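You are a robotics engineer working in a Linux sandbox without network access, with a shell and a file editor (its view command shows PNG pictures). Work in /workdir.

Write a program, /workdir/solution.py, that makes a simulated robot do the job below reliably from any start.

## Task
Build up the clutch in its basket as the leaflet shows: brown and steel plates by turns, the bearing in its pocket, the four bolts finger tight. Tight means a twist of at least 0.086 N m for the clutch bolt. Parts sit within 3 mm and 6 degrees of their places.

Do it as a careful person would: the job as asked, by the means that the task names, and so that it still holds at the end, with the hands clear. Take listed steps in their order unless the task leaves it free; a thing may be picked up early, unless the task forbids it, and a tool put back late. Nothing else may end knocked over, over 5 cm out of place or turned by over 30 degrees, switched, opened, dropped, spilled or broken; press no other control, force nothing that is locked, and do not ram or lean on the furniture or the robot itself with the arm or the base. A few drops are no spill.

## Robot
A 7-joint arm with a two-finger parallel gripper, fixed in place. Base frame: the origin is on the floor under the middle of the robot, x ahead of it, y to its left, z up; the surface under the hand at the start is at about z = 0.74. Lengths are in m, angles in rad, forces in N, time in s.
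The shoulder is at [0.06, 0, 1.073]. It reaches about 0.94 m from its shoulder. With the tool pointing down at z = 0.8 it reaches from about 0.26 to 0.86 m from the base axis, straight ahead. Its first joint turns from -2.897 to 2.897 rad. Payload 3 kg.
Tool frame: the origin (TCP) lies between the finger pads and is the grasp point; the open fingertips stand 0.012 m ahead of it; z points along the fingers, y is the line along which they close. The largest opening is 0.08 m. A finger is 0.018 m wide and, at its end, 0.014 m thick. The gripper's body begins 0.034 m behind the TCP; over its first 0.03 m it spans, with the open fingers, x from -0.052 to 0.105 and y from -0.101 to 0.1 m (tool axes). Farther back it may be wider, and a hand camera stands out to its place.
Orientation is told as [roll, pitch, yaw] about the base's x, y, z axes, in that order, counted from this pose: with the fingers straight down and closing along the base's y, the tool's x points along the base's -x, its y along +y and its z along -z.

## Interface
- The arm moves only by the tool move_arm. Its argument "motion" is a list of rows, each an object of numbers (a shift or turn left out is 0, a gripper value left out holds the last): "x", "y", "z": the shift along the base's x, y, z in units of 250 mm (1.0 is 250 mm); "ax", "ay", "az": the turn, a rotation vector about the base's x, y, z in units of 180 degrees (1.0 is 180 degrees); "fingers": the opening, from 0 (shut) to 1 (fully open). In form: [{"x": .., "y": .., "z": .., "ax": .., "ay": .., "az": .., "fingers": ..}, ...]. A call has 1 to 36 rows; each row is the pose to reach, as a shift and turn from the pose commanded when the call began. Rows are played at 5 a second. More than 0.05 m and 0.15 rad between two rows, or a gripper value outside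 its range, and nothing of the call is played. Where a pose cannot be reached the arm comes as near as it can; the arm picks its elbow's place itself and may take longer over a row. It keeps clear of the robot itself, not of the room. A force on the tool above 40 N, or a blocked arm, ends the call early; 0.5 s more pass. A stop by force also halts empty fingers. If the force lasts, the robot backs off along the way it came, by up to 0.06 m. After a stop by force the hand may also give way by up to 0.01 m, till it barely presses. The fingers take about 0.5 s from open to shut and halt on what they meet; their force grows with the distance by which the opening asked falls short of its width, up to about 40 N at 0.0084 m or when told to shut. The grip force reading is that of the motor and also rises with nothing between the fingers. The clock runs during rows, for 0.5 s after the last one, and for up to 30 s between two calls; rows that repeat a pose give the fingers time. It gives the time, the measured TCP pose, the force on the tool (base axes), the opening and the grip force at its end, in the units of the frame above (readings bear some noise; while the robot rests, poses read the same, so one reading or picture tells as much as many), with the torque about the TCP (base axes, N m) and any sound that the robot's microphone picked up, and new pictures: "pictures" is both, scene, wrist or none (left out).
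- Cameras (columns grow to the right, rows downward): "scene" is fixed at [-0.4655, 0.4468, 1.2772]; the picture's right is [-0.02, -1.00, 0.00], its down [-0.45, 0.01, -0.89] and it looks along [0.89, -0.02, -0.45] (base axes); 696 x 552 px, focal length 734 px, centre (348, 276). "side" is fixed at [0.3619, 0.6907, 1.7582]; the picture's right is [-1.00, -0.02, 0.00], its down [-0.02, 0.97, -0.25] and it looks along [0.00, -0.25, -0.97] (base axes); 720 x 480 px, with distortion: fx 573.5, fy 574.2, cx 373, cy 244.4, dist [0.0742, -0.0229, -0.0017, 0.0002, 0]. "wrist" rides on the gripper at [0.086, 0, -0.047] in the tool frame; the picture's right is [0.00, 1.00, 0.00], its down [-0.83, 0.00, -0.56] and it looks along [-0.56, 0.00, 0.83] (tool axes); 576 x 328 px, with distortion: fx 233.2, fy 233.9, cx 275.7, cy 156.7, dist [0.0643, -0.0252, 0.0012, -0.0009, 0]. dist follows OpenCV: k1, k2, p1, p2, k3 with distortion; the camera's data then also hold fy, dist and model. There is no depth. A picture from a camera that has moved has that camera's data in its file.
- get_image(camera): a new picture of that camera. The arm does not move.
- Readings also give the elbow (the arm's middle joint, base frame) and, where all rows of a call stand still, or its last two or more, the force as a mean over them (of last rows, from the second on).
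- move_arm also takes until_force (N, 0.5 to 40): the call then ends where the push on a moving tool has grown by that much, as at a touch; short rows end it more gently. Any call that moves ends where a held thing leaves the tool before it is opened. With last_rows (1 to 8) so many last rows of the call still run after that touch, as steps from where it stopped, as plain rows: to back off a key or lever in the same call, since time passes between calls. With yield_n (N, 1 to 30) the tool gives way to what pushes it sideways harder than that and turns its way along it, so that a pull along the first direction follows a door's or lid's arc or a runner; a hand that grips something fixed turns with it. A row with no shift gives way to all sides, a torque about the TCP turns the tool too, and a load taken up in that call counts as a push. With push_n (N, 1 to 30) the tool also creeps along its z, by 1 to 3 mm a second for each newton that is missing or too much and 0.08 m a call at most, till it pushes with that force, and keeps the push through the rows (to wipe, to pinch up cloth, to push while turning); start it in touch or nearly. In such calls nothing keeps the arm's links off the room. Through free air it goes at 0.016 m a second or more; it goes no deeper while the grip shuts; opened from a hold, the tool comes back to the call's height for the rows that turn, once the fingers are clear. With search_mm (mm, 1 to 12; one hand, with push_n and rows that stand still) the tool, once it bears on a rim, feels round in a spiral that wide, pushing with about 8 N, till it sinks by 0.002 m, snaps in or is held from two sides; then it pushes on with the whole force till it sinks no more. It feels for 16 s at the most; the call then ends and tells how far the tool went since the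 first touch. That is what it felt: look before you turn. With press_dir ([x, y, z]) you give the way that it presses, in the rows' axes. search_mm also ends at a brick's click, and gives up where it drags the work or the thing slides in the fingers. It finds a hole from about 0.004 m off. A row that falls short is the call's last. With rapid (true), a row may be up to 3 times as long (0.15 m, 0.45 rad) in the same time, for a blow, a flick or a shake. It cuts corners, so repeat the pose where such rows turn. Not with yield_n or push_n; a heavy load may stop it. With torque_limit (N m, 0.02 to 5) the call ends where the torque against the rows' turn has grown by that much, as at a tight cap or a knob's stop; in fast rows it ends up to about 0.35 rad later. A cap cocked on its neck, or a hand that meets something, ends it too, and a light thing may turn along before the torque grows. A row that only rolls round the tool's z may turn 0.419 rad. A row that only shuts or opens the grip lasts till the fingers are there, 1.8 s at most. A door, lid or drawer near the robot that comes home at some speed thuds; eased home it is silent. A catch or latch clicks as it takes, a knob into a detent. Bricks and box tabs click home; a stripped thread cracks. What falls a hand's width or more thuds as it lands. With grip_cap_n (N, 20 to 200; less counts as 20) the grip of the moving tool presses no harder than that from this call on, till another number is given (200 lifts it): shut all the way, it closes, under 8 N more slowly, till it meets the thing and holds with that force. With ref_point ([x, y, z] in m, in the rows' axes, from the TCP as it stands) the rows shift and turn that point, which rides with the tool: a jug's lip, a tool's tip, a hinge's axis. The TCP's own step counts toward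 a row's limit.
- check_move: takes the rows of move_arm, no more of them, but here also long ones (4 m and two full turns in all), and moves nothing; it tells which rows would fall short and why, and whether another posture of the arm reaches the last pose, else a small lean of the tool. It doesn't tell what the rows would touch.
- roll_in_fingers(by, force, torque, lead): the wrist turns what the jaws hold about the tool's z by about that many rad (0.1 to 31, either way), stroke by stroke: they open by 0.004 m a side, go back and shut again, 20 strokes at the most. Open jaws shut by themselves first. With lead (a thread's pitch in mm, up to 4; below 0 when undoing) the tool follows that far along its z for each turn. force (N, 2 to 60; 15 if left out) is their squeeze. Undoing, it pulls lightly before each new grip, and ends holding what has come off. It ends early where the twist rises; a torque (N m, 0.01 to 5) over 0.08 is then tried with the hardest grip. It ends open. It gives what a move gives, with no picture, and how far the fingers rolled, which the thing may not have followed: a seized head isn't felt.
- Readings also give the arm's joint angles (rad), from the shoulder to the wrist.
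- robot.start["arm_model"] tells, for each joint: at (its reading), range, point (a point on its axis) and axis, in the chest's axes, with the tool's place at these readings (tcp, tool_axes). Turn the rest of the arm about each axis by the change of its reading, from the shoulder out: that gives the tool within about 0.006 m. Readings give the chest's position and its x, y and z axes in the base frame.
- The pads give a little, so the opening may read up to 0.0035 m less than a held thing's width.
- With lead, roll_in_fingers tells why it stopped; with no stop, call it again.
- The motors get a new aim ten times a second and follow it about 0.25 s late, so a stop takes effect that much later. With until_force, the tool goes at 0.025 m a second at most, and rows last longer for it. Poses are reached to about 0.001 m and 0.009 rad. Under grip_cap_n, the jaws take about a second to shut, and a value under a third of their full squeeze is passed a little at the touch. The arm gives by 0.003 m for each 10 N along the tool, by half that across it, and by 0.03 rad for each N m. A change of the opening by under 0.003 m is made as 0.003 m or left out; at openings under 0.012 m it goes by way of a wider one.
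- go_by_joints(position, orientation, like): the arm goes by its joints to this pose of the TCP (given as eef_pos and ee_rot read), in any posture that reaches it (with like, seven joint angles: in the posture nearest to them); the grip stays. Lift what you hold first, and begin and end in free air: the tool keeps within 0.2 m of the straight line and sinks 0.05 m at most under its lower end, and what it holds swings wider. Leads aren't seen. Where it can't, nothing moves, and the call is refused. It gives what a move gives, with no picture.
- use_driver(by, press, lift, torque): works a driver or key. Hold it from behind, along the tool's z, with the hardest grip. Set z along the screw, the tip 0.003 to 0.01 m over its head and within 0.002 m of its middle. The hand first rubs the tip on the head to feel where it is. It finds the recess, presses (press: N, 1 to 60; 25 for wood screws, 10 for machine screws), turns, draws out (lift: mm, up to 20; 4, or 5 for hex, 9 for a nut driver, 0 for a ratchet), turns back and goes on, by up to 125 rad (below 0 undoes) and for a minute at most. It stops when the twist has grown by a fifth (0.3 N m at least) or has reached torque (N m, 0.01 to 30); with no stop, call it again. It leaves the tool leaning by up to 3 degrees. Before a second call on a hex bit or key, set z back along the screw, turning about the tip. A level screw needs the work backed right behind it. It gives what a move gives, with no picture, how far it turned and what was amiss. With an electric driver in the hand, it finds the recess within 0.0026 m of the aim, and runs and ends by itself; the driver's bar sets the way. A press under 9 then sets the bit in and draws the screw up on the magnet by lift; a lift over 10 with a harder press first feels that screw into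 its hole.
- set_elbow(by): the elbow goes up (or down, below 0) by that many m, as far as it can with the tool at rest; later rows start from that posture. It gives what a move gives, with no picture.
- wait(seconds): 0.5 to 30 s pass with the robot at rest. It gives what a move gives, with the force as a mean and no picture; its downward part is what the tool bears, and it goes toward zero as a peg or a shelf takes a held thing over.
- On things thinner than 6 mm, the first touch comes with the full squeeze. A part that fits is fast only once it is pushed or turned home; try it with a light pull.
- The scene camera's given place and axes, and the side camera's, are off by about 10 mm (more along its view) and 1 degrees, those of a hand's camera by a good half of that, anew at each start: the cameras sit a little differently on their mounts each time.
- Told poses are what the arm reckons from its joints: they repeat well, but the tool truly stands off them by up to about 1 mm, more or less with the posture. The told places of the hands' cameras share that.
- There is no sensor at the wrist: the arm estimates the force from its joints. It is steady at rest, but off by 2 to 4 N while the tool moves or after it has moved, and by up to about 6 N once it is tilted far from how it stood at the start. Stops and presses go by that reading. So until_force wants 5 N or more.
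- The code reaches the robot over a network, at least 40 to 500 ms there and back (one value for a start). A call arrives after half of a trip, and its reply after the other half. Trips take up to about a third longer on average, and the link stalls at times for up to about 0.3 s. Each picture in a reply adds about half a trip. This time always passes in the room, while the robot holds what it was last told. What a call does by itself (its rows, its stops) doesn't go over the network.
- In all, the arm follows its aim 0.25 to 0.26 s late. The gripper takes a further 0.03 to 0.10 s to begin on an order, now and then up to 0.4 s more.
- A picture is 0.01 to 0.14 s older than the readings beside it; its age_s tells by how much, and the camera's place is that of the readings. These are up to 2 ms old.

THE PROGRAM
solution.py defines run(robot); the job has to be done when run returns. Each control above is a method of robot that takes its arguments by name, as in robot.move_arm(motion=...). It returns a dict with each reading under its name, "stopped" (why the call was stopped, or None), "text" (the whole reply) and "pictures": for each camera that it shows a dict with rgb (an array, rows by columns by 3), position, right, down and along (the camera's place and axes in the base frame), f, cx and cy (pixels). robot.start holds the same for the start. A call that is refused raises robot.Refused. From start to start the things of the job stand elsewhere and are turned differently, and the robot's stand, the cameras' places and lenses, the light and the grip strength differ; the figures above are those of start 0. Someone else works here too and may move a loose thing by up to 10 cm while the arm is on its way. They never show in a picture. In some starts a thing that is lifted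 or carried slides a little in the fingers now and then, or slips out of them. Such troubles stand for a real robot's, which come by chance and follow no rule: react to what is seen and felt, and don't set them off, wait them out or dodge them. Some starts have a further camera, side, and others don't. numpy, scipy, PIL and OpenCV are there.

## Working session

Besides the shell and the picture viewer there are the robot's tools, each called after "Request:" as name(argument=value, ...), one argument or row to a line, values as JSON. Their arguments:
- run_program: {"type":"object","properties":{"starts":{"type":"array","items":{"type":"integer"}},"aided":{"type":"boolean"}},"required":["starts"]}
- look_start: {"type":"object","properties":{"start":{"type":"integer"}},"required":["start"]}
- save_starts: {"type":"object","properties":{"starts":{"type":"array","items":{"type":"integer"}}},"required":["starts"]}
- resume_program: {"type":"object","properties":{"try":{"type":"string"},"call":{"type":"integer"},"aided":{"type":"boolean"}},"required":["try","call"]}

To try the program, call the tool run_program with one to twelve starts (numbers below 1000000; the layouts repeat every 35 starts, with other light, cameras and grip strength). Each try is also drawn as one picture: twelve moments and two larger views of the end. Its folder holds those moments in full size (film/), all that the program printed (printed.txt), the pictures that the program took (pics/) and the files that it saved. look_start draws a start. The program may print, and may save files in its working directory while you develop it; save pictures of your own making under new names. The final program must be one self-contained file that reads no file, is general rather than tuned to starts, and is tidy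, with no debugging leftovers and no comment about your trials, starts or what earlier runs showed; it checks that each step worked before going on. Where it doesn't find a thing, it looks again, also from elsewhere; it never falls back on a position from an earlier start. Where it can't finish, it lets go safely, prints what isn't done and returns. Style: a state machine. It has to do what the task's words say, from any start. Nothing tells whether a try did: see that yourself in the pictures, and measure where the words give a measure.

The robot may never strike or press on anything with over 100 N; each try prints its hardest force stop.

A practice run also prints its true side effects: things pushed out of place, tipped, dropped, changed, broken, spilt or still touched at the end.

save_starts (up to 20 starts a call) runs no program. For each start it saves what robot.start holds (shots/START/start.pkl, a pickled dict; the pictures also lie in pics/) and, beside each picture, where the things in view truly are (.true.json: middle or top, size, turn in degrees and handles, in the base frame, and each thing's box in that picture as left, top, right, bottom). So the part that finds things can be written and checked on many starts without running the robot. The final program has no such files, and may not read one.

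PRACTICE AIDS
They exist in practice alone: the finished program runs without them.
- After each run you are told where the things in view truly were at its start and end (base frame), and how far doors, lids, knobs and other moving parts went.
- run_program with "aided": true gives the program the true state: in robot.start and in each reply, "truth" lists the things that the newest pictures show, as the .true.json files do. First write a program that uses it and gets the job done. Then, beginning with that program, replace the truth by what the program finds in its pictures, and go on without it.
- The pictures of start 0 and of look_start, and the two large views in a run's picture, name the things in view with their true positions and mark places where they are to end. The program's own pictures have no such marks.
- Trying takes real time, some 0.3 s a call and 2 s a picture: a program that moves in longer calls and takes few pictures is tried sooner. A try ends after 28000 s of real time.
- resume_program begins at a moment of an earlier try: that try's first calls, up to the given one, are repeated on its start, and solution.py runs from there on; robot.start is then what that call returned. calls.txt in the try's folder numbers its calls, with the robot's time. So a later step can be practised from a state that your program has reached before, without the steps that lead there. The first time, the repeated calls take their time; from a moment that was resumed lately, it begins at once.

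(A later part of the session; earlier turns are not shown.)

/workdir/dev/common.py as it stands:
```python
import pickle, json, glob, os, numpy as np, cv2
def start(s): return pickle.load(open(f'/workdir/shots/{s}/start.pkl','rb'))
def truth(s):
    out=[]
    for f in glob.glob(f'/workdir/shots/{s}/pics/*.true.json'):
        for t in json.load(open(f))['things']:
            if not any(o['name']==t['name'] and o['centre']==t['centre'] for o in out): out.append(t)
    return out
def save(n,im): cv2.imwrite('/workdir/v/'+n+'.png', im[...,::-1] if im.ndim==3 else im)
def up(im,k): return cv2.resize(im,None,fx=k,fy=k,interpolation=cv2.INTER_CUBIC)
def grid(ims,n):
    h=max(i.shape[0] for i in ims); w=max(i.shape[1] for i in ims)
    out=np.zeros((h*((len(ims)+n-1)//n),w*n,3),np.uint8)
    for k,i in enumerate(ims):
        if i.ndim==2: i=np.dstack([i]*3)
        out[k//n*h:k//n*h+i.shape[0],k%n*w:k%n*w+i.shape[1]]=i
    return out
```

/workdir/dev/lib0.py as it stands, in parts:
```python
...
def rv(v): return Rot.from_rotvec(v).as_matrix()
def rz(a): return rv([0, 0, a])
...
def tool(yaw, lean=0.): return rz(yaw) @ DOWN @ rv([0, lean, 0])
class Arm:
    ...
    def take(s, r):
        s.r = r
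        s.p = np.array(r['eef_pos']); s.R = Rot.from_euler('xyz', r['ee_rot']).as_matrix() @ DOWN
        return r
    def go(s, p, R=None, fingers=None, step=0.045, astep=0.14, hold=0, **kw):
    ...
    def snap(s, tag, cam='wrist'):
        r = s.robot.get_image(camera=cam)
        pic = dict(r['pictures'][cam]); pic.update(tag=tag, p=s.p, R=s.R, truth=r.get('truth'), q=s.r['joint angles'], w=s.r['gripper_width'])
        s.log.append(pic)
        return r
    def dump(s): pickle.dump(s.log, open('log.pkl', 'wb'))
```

View /workdir/v/a.png

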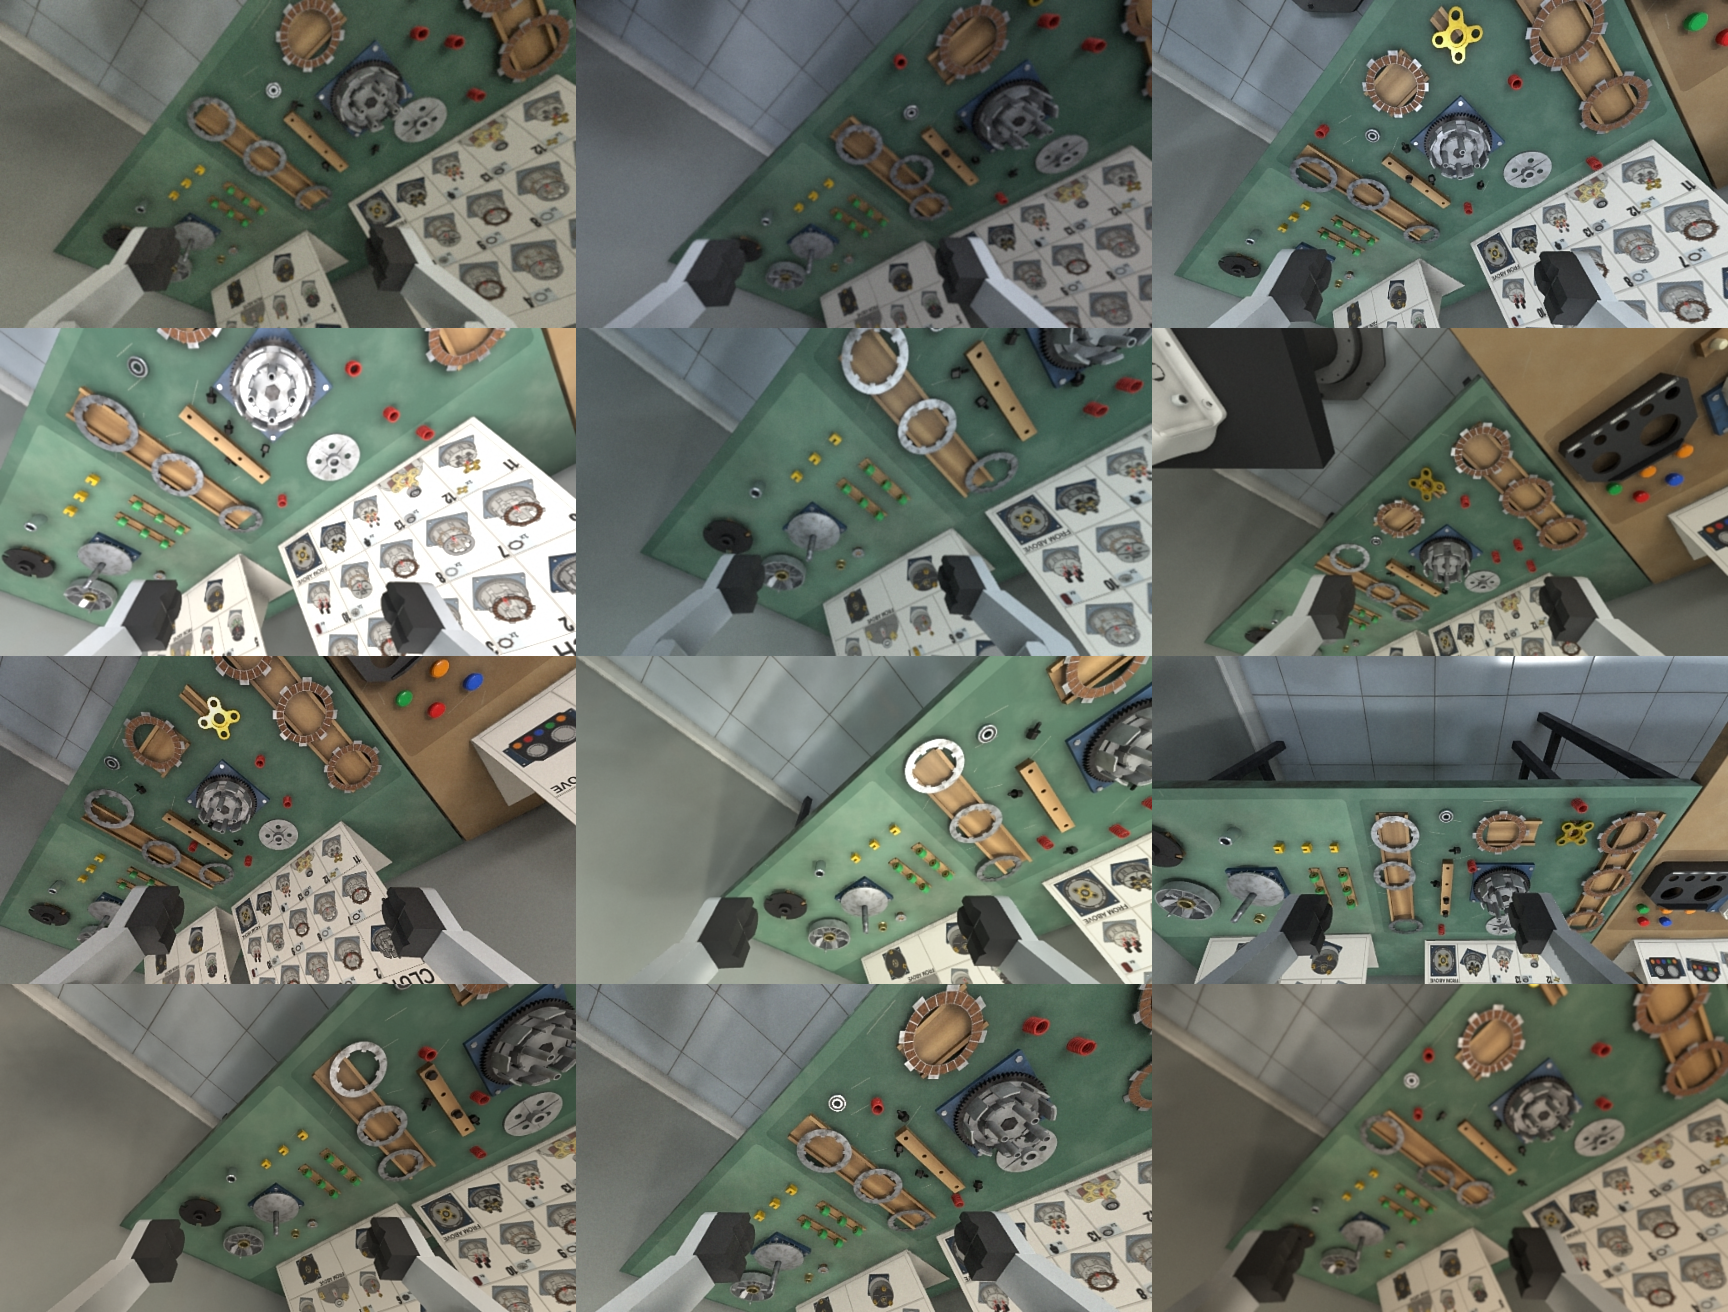

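```bash
cd /workdir/dev; python3 -c "
from common import *
from lib0 import *
np.set_printoptions(suppress=True,linewidth=150)
L=pickle.load(open('../runs/003_start0/log.pkl','rb'))
for p in L[:16]:
    R=p['R']
    print(np.round(R.T@(p['position']-p['p']),4),np.round(R.T@p['along'],4),np.round(R.T@p['right'],4),p['age_s'],p['q'])
ims=[]
for i in (1,2,3,6,9,10):
    im=up(L[i]['rgb'][0:300,130:430],2).copy()
    ims.append(im)
save('a',grid(ims,3))
"
```

```text
[ 0.0865  0.0003 -0.0481] [-0.5618 -0.0006  0.8273] [-0.001   1.      0.0001] 0.044 [0.859, 0.824, 0.075, 0.894, 0.021, 2.011, 0.127]
[ 0.086   0.0006 -0.0477] [-0.5618  0.0002  0.8273] [-0.0003  0.9999 -0.0004] 0.037 [0.897, 0.475, 0.035, 2.035, -0.033, 0.635, 0.155]
[ 0.0862  0.0004 -0.0477] [-0.5625  0.      0.8268] [0.0013 1.     0.0008] 0.027 [1.025, 0.476, -0.099, 2.04, 0.08, 0.63, 0.878]
[ 0.0862 -0.0003 -0.0482] [-0.5621  0.0007  0.827 ] [ 0.0005  1.     -0.0005] 0.041 [1.166, 0.485, -0.239, 2.042, 0.183, 0.63, 1.604]
[ 0.0861  0.0008 -0.0481] [-0.5629 -0.0003  0.8266] [-0.0003  1.      0.0002] 0.032 [0.955, 0.476, -0.028, 2.035, 0.019, 0.637, 0.511]
[ 0.0857  0.0006 -0.0479] [-0.5623  0.      0.8271] [-0.001   1.     -0.0007] 0.046 [0.724, 0.483, 0.208, 2.042, -0.159, 0.625, -0.562]
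[ 0.0854  0.0003 -0.048 ] [-0.5626 -0.0011  0.8267] [-0.0017  1.      0.0002] 0.036 [0.604, 0.499, 0.332, 2.037, -0.264, 0.651, -1.292]
[ 0.0859  0.0004 -0.0477] [-0.5622 -0.0008  0.827 ] [-0.0002  1.      0.0009] 0.018 [0.859, 0.415, 0.075, 2.084, -0.052, 0.641, 0.168]
[ 0.0861  0.0005 -0.0479] [-0.5625  0.0003  0.8269] [-0.0003  1.     -0.0007] 0.028 [0.846, 0.986, 0.087, 1.122, -0.007, 1.62, 0.117]
[ 0.086   0.0007 -0.0473] [-0.5627 -0.0003  0.8267] [-0.0005  1.     -0.    ] 0.016 [0.848, 1.049, 0.086, 1.101, -0.01, 1.578, 0.117]
[ 0.0856  0.0002 -0.0478] [-0.5606  0.0002  0.828 ] [-0.0003  1.     -0.0003] 0.04 [0.97, 0.304, -0.045, 2.405, -0.166, 0.143, 0.29]
[ 0.0864  0.0007 -0.0477] [-0.5625 -0.0009  0.8267] [-0.0007  1.      0.0007] 0.019 [0.888, 0.166, 0.068, 2.564, -0.03, 0.412, 0.188]
[ 0.0857  0.0007 -0.048 ] [-0.5618 -0.0007  0.8272] [-0.0006  1.      0.0005] 0.041 [0.887, 0.321, 0.058, 2.466, -0.054, 0.353, 0.19]
[ 0.0862  0.0006 -0.0476] [-0.5619  0.0001  0.8272] [-0.0001  1.0001 -0.0001] 0.031 [0.833, 0.578, 0.096, 1.887, 0.021, 1.272, 0.117]
[ 0.0859  0.0008 -0.048 ] [-0.5626 -0.0015  0.8267] [-0.0016  1.      0.0007] 0.048 [1.011, 0.145, 0.176, 2.615, -0.072, 0.379, 0.45]
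[ 0.0855  0.0005 -0.048 ] [-0.5624 -0.0003  0.8269] [-0.0005  1.      0.0001] 0.026 [1.019, 0.304, 0.136, 2.517, -0.138, 0.33, 0.487]
```

View /workdir/v/a.png

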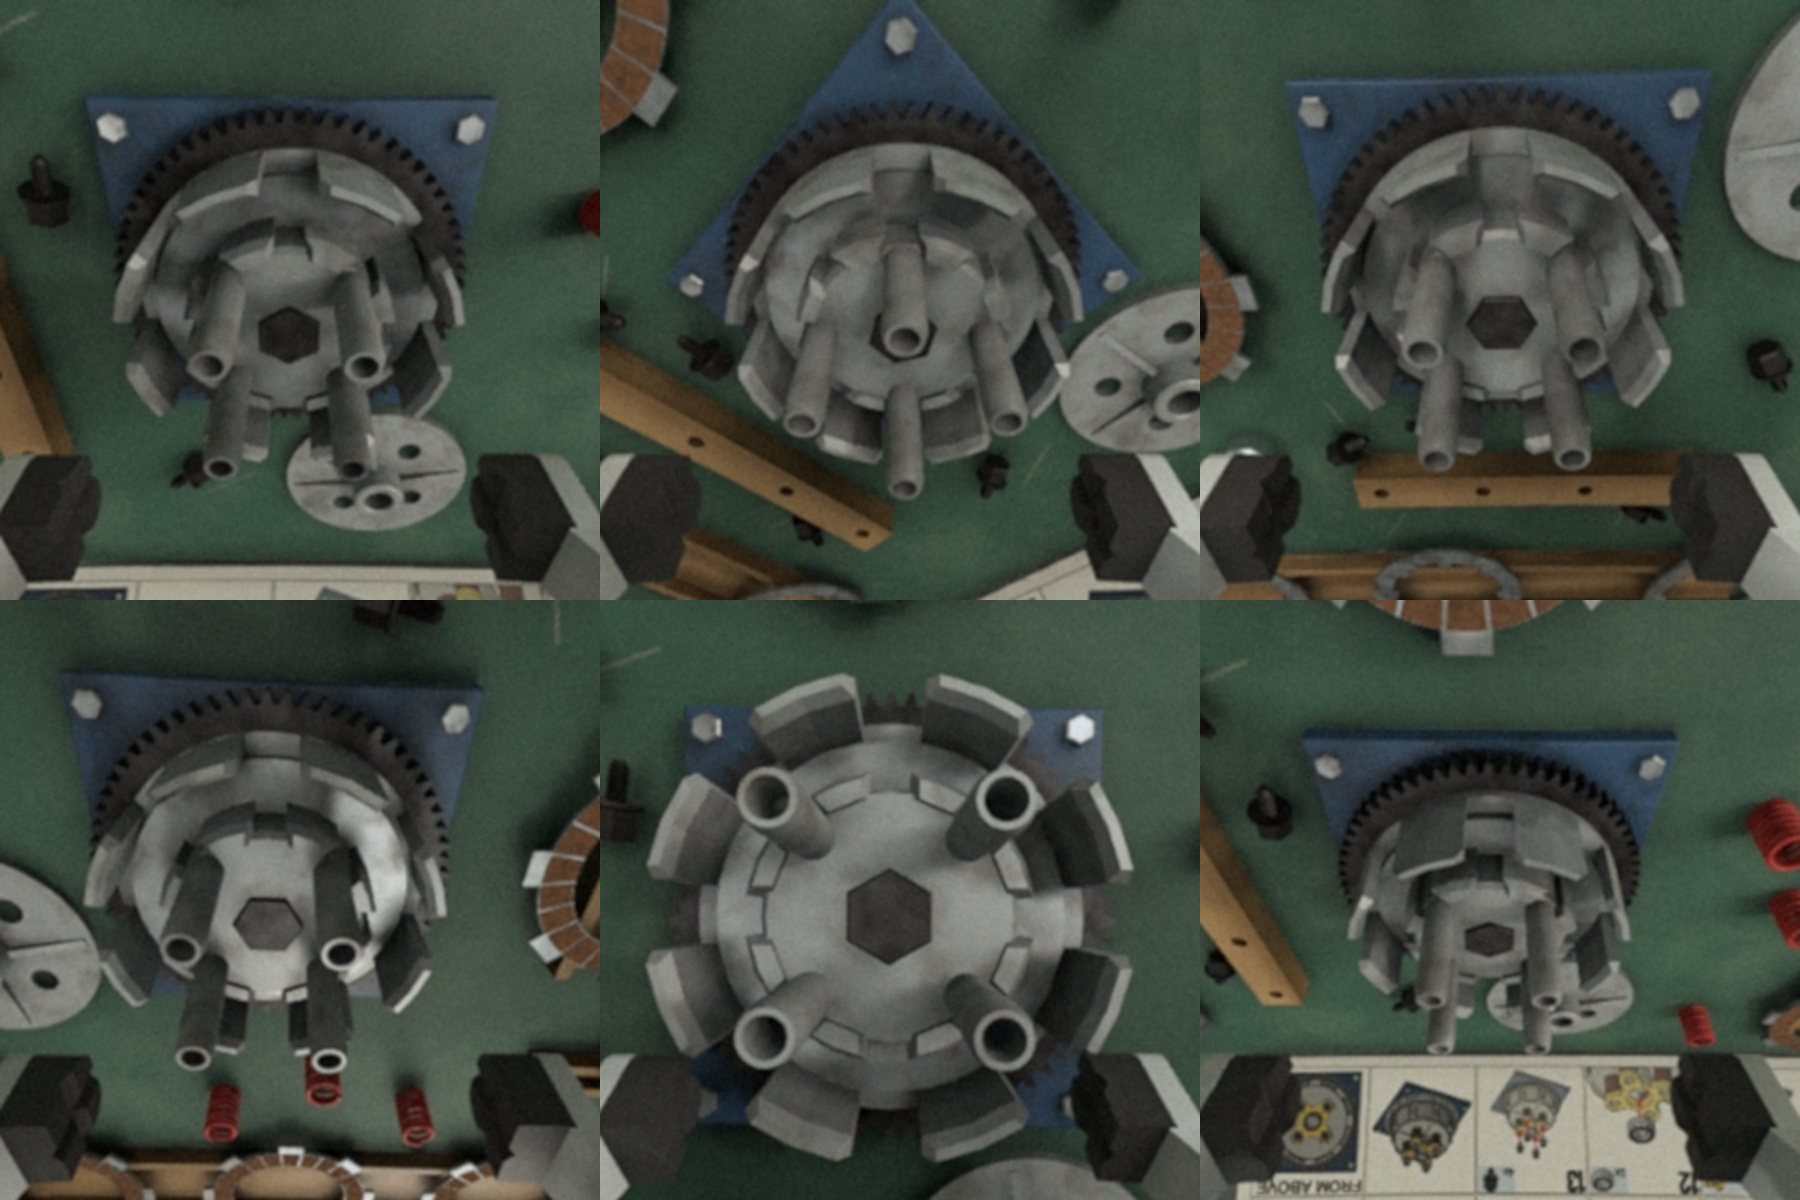

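```bash
cd /workdir/dev; cat > ba0.py <<'E'
from common import *
from lib0 import *
from scipy.optimize import least_squares
np.set_printoptions(suppress=True,linewidth=150,precision=4)
L=pickle.load(open('../runs/003_start0/log.pkl','rb'))
obs={1:(0,0,{('p',-1,-1):(207,365),('p',-1,1):(366,366),('p',1,-1):(221,467),('p',1,1):(353,467),('c',-1,-1):(86,98),('c',-1,1):(497,99),('h',-1,-1):(111,128),('h',-1,1):(471,129),('n',0,0):(288,337)}),
2:(600,0,{('p',-1,-1):(800,420),('p',-1,1):(905,339),('p',1,-1):(904,488),('p',1,1):(1009,418),('h',-1,-1):(692,285),('h',-1,1):(901,36),('h',1,1):(1114,281),('c',-1,-1):(668,280),('c',1,1):(1139,275)}),
3:(1200,0,{('p',-1,1):(1423,352),('p',1,1):(1585,350),('p',-1,-1):(1436,459),('p',1,-1):(1574,457),('h',-1,1):(1313,113),('h',1,1):(1685,104),('c',-1,1):(1286,82),('c',1,1):(1712,70),('n',0,0):(1501,323)}),
6:(0,600,{('p',1,-1):(181,947),('p',-1,-1):(341,953),('p',1,1):(193,1057),('p',-1,1):(329,1060),('h',1,-1):(87,704),('h',-1,-1):(456,720),('c',1,-1):(61,671),('c',-1,-1):(483,690),('n',0,0):(268,925)}),
9:(600,600,{('p',-1,-1):(767,797),('p',-1,1):(1007,797),('p',1,-1):(765,1039),('p',1,1):(1005,1040),('h',-1,-1):(706,728),('h',-1,1):(1080,729),('c',-1,-1):(685,706),('c',-1,1):(1102,709),('n',0,0):(889,916)}),
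10:(1200,600,{('p',-1,-1):(1433,1000),('p',-1,1):(1546,1000),('p',1,-1):(1441,1050),('p',1,1):(1537,1050),('h',-1,-1):(1328,767),('h',-1,1):(1652,768),('n',0,0):(1489,941)})}
def proj(p,X,m):
    R=np.array([p['right'],p['down'],p['along']]); c=rv(m[3:]).T@(R@(X-p['position'])-m[:3])
    K=np.array([[p['f'],0,p['cx']],[0,p['fy'],p['cy']],[0,0,1]])
    return cv2.projectPoints(c[None],np.zeros(3),np.zeros(3),K,p['dist'])[0].ravel()
def res(x):
    out=[]
    g=dict(p=x[9:11],c=x[11:13],h=x[13:15],n=[0,x[15]])
    for i,(ox,oy,o) in obs.items():
        for (k,a,b),(u,v) in o.items():
            X=np.r_[x[6:8],0]+rz(x[8])@[a*g[k][0],b*g[k][0],g[k][1]]
            out+=list(proj(L[i],X,x[:6])-[(u-ox+.5)/2-.5+130,(v-oy+.5)/2-.5])
    return np.array(out)
r=least_squares(res,np.r_[np.zeros(6),.42,.48,.785,.018,.81,.06,.748,.052,.75,.78],x_scale=0.01)
print(r.x,np.std(r.fun)); print(r.fun.round(1))
E
python3 ba0.py
cat lib0.py - > ../solution.py <<'E'
def show(a, tag):
    r = a.r
    s = ''
    if 'wrist' in r.get('pictures', {}):
        p = r['pictures']['wrist']; s = (np.round(p['position'] * 1e3, 1), np.round(a.R.T @ (p['position'] - a.p) * 1e3, 1), p['along'])
    print(tag, r['t'], r['eef_pos'], r['ee_rot'], r['ft_force'], r['ft_torque'], r['gripper_width'], r['grasp_force'], s)
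def rel(a, d, w=(0, 0, 0), n=1, **kw):
    row = dict(zip(('x', 'y', 'z', 'ax', 'ay', 'az'), map(float, np.r_[np.array(d) / 250, np.array(w) / np.pi])))
    a.take(a.robot.move_arm(motion=[row] * n, **kw)); show(a, str(d) + str(w))
def run(robot):
    a = Arm(robot)
    a.go([0.42, 0.48, 0.87], tool(0.8), pictures='wrist'); show(a, 'go')
    for k in range(3):
        p = robot.get_image(camera='wrist')['pictures']['wrist']; print(p['position'], p['along'])
    for k in range(3):
        a.take(robot.wait(seconds=0.5)); show(a, 'wait')
    for k in range(3): rel(a, (0, 0, 0), pictures='wrist')
    for k in range(8): rel(a, (0.3, 0, 0), pictures='wrist')
    for k in range(8): rel(a, (-0.3, 0, 0))
    for k in range(8): rel(a, (0, 0, -0.5))
    for k in range(6): rel(a, (0, 0, -3))
    for k in range(6): rel(a, (0, 0, 0), (0, 0, 0.004))
    for w in (0.04, 0.02, 0.016, 0.012, 0.0):
        a.go(a.p, fingers=w, hold=2); show(a, 'grip'); a.snap('grip')
    print(a.r['text'])
    print(robot.check_move(motion=[dict(x=1.5, y=1.0)]))
    print(robot.check_move(motion=[dict(x=0.1, y=0.1), dict(ay=0.4)]))
    print(robot.check_move(motion=[dict(x=0.1, y=0.1)]))
    a.dump()
E
```

```text
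[ 0.0024  0.005  -0.0021  0.0088 -0.0073  0.      0.4198  0.4825  0.7913  0.0177  0.8185  0.0613  0.7472  0.0538  0.7516  0.7835] 0.48024574617243015
[ 0.8 -0.2 -0.9  0.  -0.2  0.3 -0.   1.  -0.4 -0.5 -0.1  0.3  0.2 -0.2 -0.5  0.5  0.4 -0.2  0.9  1.1 -0.  -0.6  0.5 -0.3 -0.1  1.5 -0.3  0.1 -0.1
 -0.1  0.7 -0.1 -0.7 -0.2  0.8 -0.2 -0.1 -0.5 -0.3 -0.9  0.3 -0.3 -0.5 -0.1  0.6  0.2 -0.3  0.2  0.2  0.3 -0.2  0.9  0.4  0.4 -0.4  1.   0.2  0.2
 -0.1  0.3  0.   0.3  0.2  0.2 -0.1 -0.5 -0.3  0.3  0.2 -0.5 -0.   0.2 -0.1 -0.3  0.2  0.6 -0.3 -0.7  0.2 -0.  -0.6 -0.7 -0.1  0.1  0.1  0.2 -0.9
  0.1  0.   0.2 -0.9 -0.5  0.8 -0.2 -0.3 -1.   0.7 -0.8  0.4 -0.5  0.2  0.   0.5 -0.4]
```

Request:
run_program(
  starts=[0],
)

```text
start 0: the program ran to its end; ended at 47 s after 59 calls; force stops 0; side effects: none; picture: runs/004_start0/film.png
truly, at the start (base frame, m): friction plate middle [0.325, 0.377, 0.752], turned -45.0 degrees; steel plate middle [0.464, 0.203, 0.751], turned -41.0 degrees; friction plate middle [0.161, 0.535, 0.752], turned -45.0 degrees; steel plate middle [0.553, 0.299, 0.751], turned -46.0 degrees; friction plate middle [0.255, 0.629, 0.752], turned -45.0 degrees; steel plate middle [0.67, 0.412, 0.748], turned -46.0 degrees; friction plate middle [0.349, 0.723, 0.752], turned -45.0 degrees; pressure plate middle [0.473, 0.595, 0.749], turned -126.0 degrees; clutch spring middle [0.325, 0.541, 0.752], turned -136.0 degrees; clutch spring middle [0.421, 0.668, 0.752], turned -20.0 degrees; clutch spring middle [0.338, 0.598, 0.752], turned 101.0 degrees; clutch spring middle [0.269, 0.527, 0.752], turned 157.0 degrees; lifter plate middle [0.225, 0.413, 0.749], turned -45.0 degrees; release bearing middle [0.409, 0.32, 0.745],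 turned -154.0 degrees; clutch bolt middle [0.436, 0.364, 0.748], turned -98.0 degrees; clutch bolt middle [0.455, 0.4, 0.748], turned 32.0 degrees
truly, at the end (base frame, m): friction plate middle [0.325, 0.377, 0.752], turned -45.0 degrees; steel plate middle [0.464, 0.203, 0.751], turned -41.0 degrees; friction plate middle [0.161, 0.535, 0.752], turned -45.0 degrees; steel plate middle [0.553, 0.299, 0.751], turned -46.0 degrees; friction plate middle [0.255, 0.629, 0.752], turned -45.0 degrees; steel plate middle [0.67, 0.412, 0.748], turned -46.0 degrees; friction plate middle [0.349, 0.723, 0.752], turned -45.0 degrees; pressure plate middle [0.473, 0.595, 0.749], turned -126.0 degrees; clutch spring middle [0.325, 0.541, 0.752], turned -136.0 degrees; clutch spring middle [0.421, 0.668, 0.752], turned -20.0 degrees; clutch spring middle [0.338, 0.598, 0.752], turned 101.0 degrees; clutch spring middle [0.269, 0.527, 0.752], turned 157.0 degrees; lifter plate middle [0.225, 0.413, 0.749], turned -45.0 degrees; release bearing middle [0.409, 0.32, 0.745], turned -154.0 degrees; clutch bolt middle [0.436, 0.364, 0.748], turned -98.0 degrees; clutch bolt middle [0.455, 0.4, 0.748], turned 32.0 degrees
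002, -0.002, 0.805] [1.7, 1.3, 0.1] [-0.15, 0.08, 0.05] 0.0801 0.0 
(0, 0, 0)(0, 0, 0.004) 36.4 [0.4202, 0.4803, 0.8479] [-0.002, -0.002, 0.814] [1.6, 1.3, -0.1] [-0.18, 0.21, 0.08] 0.0801 0.0 
(0, 0, 0)(0, 0, 0.004) 37.3 [0.4202, 0.4803, 0.8479] [-0.002, -0.002, 0.814] [1.7, 1.4, -0.2] [-0.16, 0.23, 0.05] 0.0801 0.0 
(0, 0, 0)(0, 0, 0.004) 38.1 [0.4201, 0.4803, 0.8479] [-0.002, -0.002, 0.822] [1.6, 1.3, -0.2] [-0.15, 0.25, 0.02] 0.0801 0.1 
(0, 0, 0)(0, 0, 0.004) 38.9 [0.4202, 0.4803, 0.8478] [-0.002, -0.002, 0.822] [1.7, 1.3, -0.3] [-0.16, 0.23, 0.04] 0.0801 0.0 
go [0.4202 0.4803 0.8478] err [0. 0. 0.] [0. 0. 0.] None [1.7, 1.3, -0.2] 0.04 40.3
grip 40.3 [0.4202, 0.4803, 0.8478] [-0.002, -0.002, 0.822] [1.7, 1.3, -0.2] [-0.16, 0.25, 0.04] 0.04 0.1 
go [0.4202 0.4803 0.8478] err [0. 0. 0.] [0. 0. 0.] None [1.6, 1.3, -0.3] 0.02 42.0
grip 42.0 [0.4202, 0.4803, 0.8478] [-0.002, -0.002, 0.822] [1.6, 1.3, -0.3] [-0.14, 0.25, 0.05] 0.02 0.2 
go [0.4202 0.4803 0.8478] err [0. 0. 0.] [0. 0. 0.] None [1.7, 1.3, -0.2] 0.0161 43.4
grip 43.4 [0.4202, 0.4803, 0.8478] [-0.002, -0.002, 0.822] [1.7, 1.3, -0.2] [-0.17, 0.24, 0.02] 0.0161 0.1 
go [0.4202 0.4803 0.8478] err [0.  0.  0.1] [0. 0. 0.] None [1.6, 1.3, -0.3] 0.012 44.8
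grip 44.8 [0.4202, 0.4803, 0.8479] [-0.002, -0.002, 0.822] [1.6, 1.3, -0.3] [-0.16, 0.25, 0.04] 0.012 0.1 
go [0.4202 0.4803 0.8479] err [ 0.   0.  -0.1] [0. 0. 0.] None [1.6, 1.3, -0.3] 0.0 46.4
grip 46.4 [0.4202, 0.4803, 0.8478] [-0.002, -0.002, 0.822] [1.6, 1.3, -0.3] [-0.15, 0.22, 0.06] 0.0 31.1 
t: 46.4
eef_pos: [0.4202, 0.4803, 0.8478]
ee_rot: [-0.002, -0.002, 0.822]
ft_force: [1.6, 1.3, -0.3]
mean force: [1.64, 1.34, -0.27]
ft_torque: [-0.15, 0.22, 0.06]
gripper_width: 0.0
grasp_force: 31.1
joint angles: [0.848, 0.478, 0.08, 2.032, -0.065, 0.632, 0.15]
elbow: [0.1999, 0.1679, 1.316]
joints allow a turn about the tool's z of: [2.618, -4.363]
chest position: [0.0, -0.0, 1.0731]
chest axes: [[1.0, 0.0, 0.0], [0.0, 1.0, 0.0], [0.0, 0.0, 1.0]]
{'stopped': None, 'text': 'would fall short: row 1 (row 1: the arm is stretched; short by 0.235 m and 0.0 rad; no clear posture reaches the last pose from here)', 'would fall short': 'row 1 (row 1: the arm is stretched; short by 0.235 m and 0.0 rad; no clear posture reaches the last pose from here)', 'pictures': {}}
{'stopped': None, 'text': 'every row is in reach', 'every row is in reach': '', 'pictures': {}}
{'stopped': None, 'text': 'every row is in reach', 'every row is in reach': '', 'pictures': {}}
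```

```bash
cd /workdir; cat $(ls -d runs/* | tail -1)/printed.txt | sed 's/array//g' | cut -c1-700
```

```text
go [0.42 0.48 0.87] err [ 0.   0.5 -0.8] [-2.8 -0.  -3. ] None [1.9, -0.1, -0.8] 0.0801 2.0
go 2.0 [0.42, 0.4805, 0.8692] [-0.002, 0.002, 0.797] [1.9, -0.1, -0.8] [0.13, 0.14, -0.05] 0.0801 0.0 (([359.7, 419.3, 917.6]), ([ 86. ,   0.3, -48.2]), ([ 0.3929,  0.3999, -0.8281]))
[0.3595 0.419  0.9174] [ 0.3941  0.4007 -0.8271]
[0.3596 0.4191 0.9176] [ 0.395   0.4014 -0.8264]
[0.3596 0.419  0.9176] [ 0.3953  0.4016 -0.8262]
wait 3.8 [0.4201, 0.4802, 0.8696] [-0.002, -0.002, 0.796] [1.8, 0.0, -1.4] [0.07, 0.12, -0.08] 0.0801 0.0 
wait 4.9 [0.4201, 0.4802, 0.8695] [-0.002, -0.002, 0.796] [1.9, -0.1, -1.4] [0.07, 0.12, -0.07] 0.0801 0.1 
wait 6.0 [0.4201, 0.4802, 0.8695] [-0.002, -0.002, 0.796] [1.9, -0.1, -1.4] [0.08, 0.12, -0.05] 0.0801 0.1 
(0, 0, 0)(0, 0, 0) 6.8 [0.4201, 0.4802, 0.8695] [-0.002, -0.002, 0.796] [1.9, -0.1, -1.3] [0.07, 0.11, -0.1] 0.0801 0.0 (([359.6, 419.1, 917.7]), ([ 85.9,   0.4, -48.4]), ([ 0.3954,  0.4017, -0.826 ]))
(0, 0, 0)(0, 0, 0) 7.7 [0.4201, 0.4802, 0.8695] [-0.002, -0.002, 0.796] [1.9, -0.1, -1.3] [0.09, 0.11, -0.04] 0.0801 0.0 (([359.6, 419.1, 917.7]), ([ 85.9,   0.4, -48.4]), ([ 0.3954,  0.4017, -0.826 ]))
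(0, 0, 0)(0, 0, 0) 8.6 [0.4201, 0.4802, 0.8695] [-0.002, -0.002, 0.796] [1.9, -0.1, -1.4] [0.07, 0.11, -0.08] 0.0801 0.0 (([359.6, 419.1, 917.7]), ([ 85.9,   0.4, -48.4]), ([ 0.3954,  0.4017, -0.8261]))
(0.3, 0, 0)(0, 0, 0) 9.5 [0.4201, 0.4802, 0.8695] [-0.002, -0.002, 0.796] [1.9, -0.1, -1.3] [0.08, 0.11, -0.05] 0.0801 0.2 (([359.6, 419.1, 917.7]), ([ 85.9,   0.4, -48.4]), ([ 0.3954,  0.4017, -0.826 ]))
(0.3, 0, 0)(0, 0, 0) 10.4 [0.4201, 0.4802, 0.8695] [-0.002, -0.002, 0.796] [1.9, -0.1, -1.4] [0.1, 0.13, -0.09] 0.0801 0.0 (([359.6, 419.1, 917.7]), ([ 85.9,   0.4, -48.4]), ([ 0.3954,  0.4017, -0.826 ]))
(0.3, 0, 0)(0, 0, 0) 11.3 [0.4212, 0.48, 0.8699] [-0.002, -0.002, 0.796] [1.6, 0.3, -1.1] [-0.08, 0.12, -0.1] 0.0801 0.1 (([360.5, 419. , 917.4]), ([ 86. ,   0.6, -47.7]), ([ 0.3952,  0.4017, -0.8261]))
(0.3, 0, 0)(0, 0, 0) 12.2 [0.4211, 0.48, 0.8699] [-0.002, -0.002, 0.796] [1.6, 0.2, -1.1] [-0.06, 0.12, -0.1] 0.0801 0.1 (([360.4, 419. , 917.5]), ([ 86. ,   0.6, -47.8]), ([ 0.3953,  0.4018, -0.826 ]))
(0.3, 0, 0)(0, 0, 0) 13.1 [0.4211, 0.4801, 0.8699] [-0.002, -0.002, 0.796] [1.6, 0.3, -1.1] [-0.08, 0.12, -0.1] 0.0801 0.0 (([360.4, 419. , 917.5]), ([ 86. ,   0.5, -47.8]), ([ 0.3953,  0.4018, -0.826 ]))
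(0.3, 0, 0)(0, 0, 0) 13.9 [0.4221, 0.48, 0.8698] [-0.002, -0.002, 0.796] [1.6, 0.4, -1.2] [-0.03, 0.12, -0.12] 0.0801 0.1 (([361.5, 419.1, 917.6]), ([ 85.8,   0.6, -48. ]), ([ 0.3954,  0.4013, -0.8262]))
(0.3, 0, 0)(0, 0, 0) 14.8 [0.422, 0.48, 0.8698] [-0.002, -0.002, 0.796] [1.6, 0.5, -1.2] [-0.03, 0.1, -0.12] 0.0801 0.0 (([361.4, 419.1, 917.5]), ([ 85.8,   0.6, -47.9]), ([ 0.3955,  0.4014, -0.8261]))
(0.3, 0, 0)(0, 0, 0) 15.7 [0.422, 0.48, 0.8698] [-0.002, -0.002, 0.796] [1.6, 0.4, -1.2] [-0.02, 0.12, -0.12] 0.0801 0.1 (([361.4, 419.1, 917.6]), ([ 85.8,   0.6, -48. ]), ([ 0.3955,  0.4014, -0.8261]))
(-0.3, 0, 0)(0, 0, 0) 16.6 [0.422, 0.48, 0.8698] [-0.002, -0.002, 0.796] [1.6, 0.4, -1.2] [-0.03, 0.12, -0.13] 0.0801 0.1 
(-0.3, 0, 0)(0, 0, 0) 17.5 [0.422, 0.48, 0.8698] [-0.002, -0.002, 0.796] [1.6, 0.4, -1.2] [-0.03, 0.14, -0.12] 0.0801 0.0 
(-0.3, 0, 0)(0, 0, 0) 18.3 [0.421, 0.4801, 0.8697] [-0.002, -0.002, 0.796] [1.6, 0.8, -1.1] [-0.1, 0.17, -0.07] 0.0801 0.0 
(-0.3, 0, 0)(0, 0, 0) 19.1 [0.4211, 0.48, 0.8697] [-0.002, -0.002, 0.796] [1.5, 0.8, -1.0] [-0.1, 0.15, -0.07] 0.0801 0.0 
(-0.3, 0, 0)(0, 0, 0) 19.9 [0.4211, 0.48, 0.8697] [-0.002, -0.002, 0.796] [1.6, 0.8, -1.1] [-0.1, 0.14, -0.05] 0.0801 0.0 
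(-0.3, 0, 0)(0, 0, 0) 20.8 [0.4211, 0.48, 0.8697] [-0.002, -0.002, 0.796] [1.5, 0.8, -1.1] [-0.1, 0.13, -0.07] 0.0801 0.0 
(-0.3, 0, 0)(0, 0, 0) 21.6 [0.4201, 0.4802, 0.8698] [-0.002, -0.002, 0.796] [1.5, 0.8, -1.0] [-0.13, 0.19, -0.03] 0.0801 0.0 
(-0.3, 0, 0)(0, 0, 0) 22.4 [0.4202, 0.4801, 0.8698] [-0.002, -0.002, 0.796] [1.5, 0.8, -0.9] [-0.14, 0.16, -0.03] 0.0801 0.0 
(0, 0, -0.5)(0, 0, 0) 23.3 [0.4202, 0.4801, 0.8698] [-0.002, -0.002, 0.796] [1.4, 0.8, -1.0] [-0.13, 0.17, -0.04] 0.0801 0.1 
(0, 0, -0.5)(0, 0, 0) 24.1 [0.4199, 0.4802, 0.8687] [-0.002, -0.002, 0.796] [1.5, 1.1, -1.1] [-0.26, 0.1, 0.06] 0.0801 0.0 
(0, 0, -0.5)(0, 0, 0) 24.9 [0.4199, 0.4802, 0.8689] [-0.002, -0.002, 0.796] [1.4, 1.1, -1.1] [-0.26, 0.1, 0.04] 0.0801 0.0 
(0, 0, -0.5)(0, 0, 0) 25.7 [0.42, 0.4802, 0.8677] [-0.002, -0.002, 0.796] [1.2, 1.6, -0.7] [-0.3, 0.1, -0.05] 0.0801 0.0 
(0, 0, -0.5)(0, 0, 0) 26.6 [0.42, 0.4802, 0.8678] [-0.002, -0.002, 0.796] [1.3, 1.6, -0.7] [-0.29, 0.1, -0.05] 0.0801 0.0 
(0, 0, -0.5)(0, 0, 0) 27.4 [0.4201, 0.4799, 0.8665] [-0.002, -0.002, 0.796] [1.1, 1.5, -0.4] [-0.29, 0.14, -0.07] 0.0801 0.0 
(0, 0, -0.5)(0, 0, 0) 28.2 [0.42, 0.4799, 0.8666] [-0.002, -0.002, 0.796] [1.2, 1.4, -0.4] [-0.29, 0.15, -0.08] 0.0801 0.1 
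(0, 0, -0.5)(0, 0, 0) 29.0 [0.4201, 0.4799, 0.8656] [-0.002, -0.002, 0.796] [1.2, 2.1, -0.4] [-0.29, 0.19, -0.11] 0.0801 0.1 
(0, 0, -3)(0, 0, 0) 29.9 [0.42, 0.4801, 0.8628] [-0.002, -0.002, 0.796] [1.2, 2.2, -0.1] [-0.41, 0.17, -0.07] 0.0801 0.0 
(0, 0, -3)(0, 0, 0) 30.7 [0.4202, 0.4799, 0.8603] [-0.002, -0.002, 0.796] [1.0, 2.3, -0.2] [-0.37, 0.12, 0.03] 0.0801 0.1 
(0, 0, -3)(0, 0, 0) 31.5 [0.4201, 0.48, 0.8566] [-0.002, -0.002, 0.796] [1.3, 1.4, 0.1] [-0.24, 0.15, -0.01] 0.0801 0.1 
(0, 0, -3)(0, 0, 0) 32.3 [0.4201, 0.4801, 0.8535] [-0.002, -0.002, 0.796] [1.6, 1.4, 0.4] [-0.25, -0.06, -0.07] 0.0801 0.1 
(0, 0, -3)(0, 0, 0) 33.1 [0.4201, 0.48, 0.8505] [-0.002, -0.002, 0.796] [1.5, 0.8, -0.1] [-0.11, -0.01, -0.03] 0.0801 0.1 
(0, 0, -3)(0, 0, 0) 34.0 [0.4203, 0.4804, 0.8479] [-0.002, -0.002, 0.796] [1.7, 1.2, 0.1] [-0.13, 0.22, 0.06] 0.0801 0.1 
(0, 0, 0)(0, 0, 0.004) 34.8 [0.4202, 0.4803, 0.8479] [-0.002, -0.002, 0.805] [1.8, 1.3, 0.2] [-0.13, 0.11, 0.04] 0.0801 0.1 
(0, 0, 0)(0, 0, 0.004) 35.6 [0.4202, 0.4803, 0.8478] [-0.002, -0.002, 0.805] [1.7, 1.3, 0.1] [-0.15, 0.08, 0.05] 0.0801 0.0 
(0, 0, 0)(0, 0, 0.004) 36.4 [0.4202, 0.4803, 0.8479] [-0.002, -0.002, 0.814] [1.6, 1.3, -0.1] [-0.18, 0.21, 0.08] 0.0801 0.0 
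(0, 0, 0)(0, 0, 0.004) 37.3 [0.4202, 0.4803, 0.8479] [-0.002, -0.002, 0.814] [1.7, 1.4, -0.2] [-0.16, 0.23, 0.05] 0.0801 0.0 
(0, 0, 0)(0, 0, 0.004) 38.1 [0.4201, 0.4803, 0.8479] [-0.002, -0.002, 0.822] [1.6, 1.3, -0.2] [-0.15, 0.25, 0.02] 0.0801 0.1 
(0, 0, 0)(0, 0, 0.004) 38.9 [0.4202, 0.4803, 0.8478] [-0.002, -0.002, 0.822] [1.7, 1.3, -0.3] [-0.16, 0.23, 0.04] 0.0801 0.0 
go [0.4202 0.4803 0.8478] err [0. 0. 0.] [0. 0. 0.] None [1.7, 1.3, -0.2] 0.04 40.3
grip 40.3 [0.4202, 0.4803, 0.8478] [-0.002, -0.002, 0.822] [1.7, 1.3, -0.2] [-0.16, 0.25, 0.04] 0.04 0.1 
go [0.4202 0.4803 0.8478] err [0. 0. 0.] [0. 0. 0.] None [1.6, 1.3, -0.3] 0.02 42.0
grip 42.0 [0.4202, 0.4803, 0.8478] [-0.002, -0.002, 0.822] [1.6, 1.3, -0.3] [-0.14, 0.25, 0.05] 0.02 0.2 
go [0.4202 0.4803 0.8478] err [0. 0. 0.] [0. 0. 0.] None [1.7, 1.3, -0.2] 0.0161 43.4
grip 43.4 [0.4202, 0.4803, 0.8478] [-0.002, -0.002, 0.822] [1.7, 1.3, -0.2] [-0.17, 0.24, 0.02] 0.0161 0.1 
go [0.4202 0.4803 0.8478] err [0.  0.  0.1] [0. 0. 0.] None [1.6, 1.3, -0.3] 0.012 44.8
grip 44.8 [0.4202, 0.4803, 0.8479] [-0.002, -0.002, 0.822] [1.6, 1.3, -0.3] [-0.16, 0.25, 0.04] 0.012 0.1 
go [0.4202 0.4803 0.8479] err [ 0.   0.  -0.1] [0. 0. 0.] None [1.6, 1.3, -0.3] 0.0 46.4
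grip 46.4 [0.4202, 0.4803, 0.8478] [-0.002, -0.002, 0.822] [1.6, 1.3, -0.3] [-0.15, 0.22, 0.06] 0.0 31.1 
t: 46.4
eef_pos: [0.4202, 0.4803, 0.8478]
ee_rot: [-0.002, -0.002, 0.822]
ft_force: [1.6, 1.3, -0.3]
mean force: [1.64, 1.34, -0.27]
ft_torque: [-0.15, 0.22, 0.06]
gripper_width: 0.0
grasp_force: 31.1
joint angles: [0.848, 0.478, 0.08, 2.032, -0.065, 0.632, 0.15]
elbow: [0.1999, 0.1679, 1.316]
joints allow a turn about the tool's z of: [2.618, -4.363]
chest position: [0.0, -0.0, 1.0731]
chest axes: [[1.0, 0.0, 0.0], [0.0, 1.0, 0.0], [0.0, 0.0, 1.0]]
{'stopped': None, 'text': 'would fall short: row 1 (row 1: the arm is stretched; short by 0.235 m and 0.0 rad; no clear posture reaches the last pose from here)', 'would fall short': 'row 1 (row 1: the arm is stretched; short by 0.235 m and 0.0 rad; no clear posture reaches the last pose from here)', 'pictures': {}}
{'stopped': None, 'text': 'every row is in reach', 'every row is in reach': '', 'pictures': {}}
{'stopped': None, 'text': 'every row is in reach', 'every row is in reach': '', 'pictures': {}}
```

```bash
cd /workdir/dev; mkdir -p src; cat > src/a_geometry.py <<'E'
"""Builds up the clutch in its basket, in the order of the leaflet.

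The hand camera finds the parts by their colours and measures them by fitting
outline models to the edges in its pictures.  A state machine takes each part
through the same states: find, pick, check the hold, fit, verify.
"""
import itertools
from dataclasses import dataclass, field

import cv2
import numpy as np
from scipy import ndimage
from scipy.spatial.transform import Rotation

MM = 0.001
DEG = np.pi / 180
X, Y, Z = np.eye(3)


# ---------------------------------------------------------------- geometry

def turn(vector):
    return Rotation.from_rotvec(vector).as_matrix()


def turn_vector(matrix):
    return Rotation.from_matrix(matrix).as_rotvec()


def length(vector):
    return np.linalg.norm(vector, axis=-1)


def unit(vector):
    return vector / np.maximum(length(vector), 1e-12)[..., None]


def wrap(angle, period=2 * np.pi):
    return (angle + period / 2) % period - period / 2


def heading(vector):
    return np.arctan2(vector[1], vector[0])


def level(angle):
    """Level unit vector(s) with the given heading."""
    return np.stack([np.cos(angle), np.sin(angle), np.zeros_like(angle)], axis=-1)


def angle_between(a, b):
    return np.arctan2(length(np.cross(a, b)), np.dot(a, b))


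def swing(a, b):
    """The shortest rotation that takes direction a to direction b."""
    return turn(unit(np.cross(a, b)) * angle_between(a, b))


def apart(a, b):
    """Distance as seen from above."""
    return length((np.asarray(a) - b)[..., :2])


class Pose:
    """A rigid placement.  pose @ pose chains them, pose(points) places points."""

    def __init__(self, p=(0, 0, 0), R=np.eye(3)):
        self.p = np.array(p, float)
        self.R = np.array(R, float)

    def __matmul__(self, other):
        return Pose(self(other.p), self.R @ other.R)

    def __call__(self, points):
        return np.asarray(points) @ self.R.T + self.p

    def inverse(self):
        return Pose(-self.R.T @ self.p, self.R.T)

    def shifted(self, shift):
        return Pose(self.p + shift, self.R)

    def nudged(self, step):
        return Pose(self.p + step[:3], turn(step[3:]) @ self.R)

    def spun(self, angle):
        """Turned about its own z axis."""
        return Pose(self.p, self.R @ turn(Z * angle))

    def step_from(self, other):
        return np.r_[self.p - other.p, turn_vector(self.R @ other.R.T)]

    @property
    def axis(self):
        return self.R[:, 2]

    @property
    def yaw(self):
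        return heading(self.R[:, 0])

    @property
    def tilt(self):
        return angle_between(self.axis, Z)


def flat_pose(p, yaw=0.0):
    return Pose(p, turn(Z * yaw))


def hand_turn(yaw, lean=0.0):
    """Tool axes: fingers down, the camera facing `yaw`; lean > 0 raises the camera."""
    return turn(Z * yaw) @ np.diag([-1.0, 1.0, -1.0]) @ turn(Y * lean)
E
python3 -c "
from common import *
L=pickle.load(open('../runs/004_start0/log.pkl','rb'))
ims=[np.clip(up(p['rgb'][190:328,150:410],3.5).astype(float)*2,0,255).astype(np.uint8) for p in (L[0],L[2],L[4])]
ims.append(up(start(3)['pictures']['wrist']['rgb'][190:328,30:290],3.5))
ims.append(up(start(0)['pictures']['scene']['rgb'][0:138,320:580],3.5))
ims.append(up(start(0)['pictures']['side']['rgb'][20:158,280:540],3.5))
save('a',grid(ims,2))
save('b',grid([start(s)['pictures']['scene']['rgb'] for s in (1,4,8,15)],2))
"
```

```text
(no output)
```

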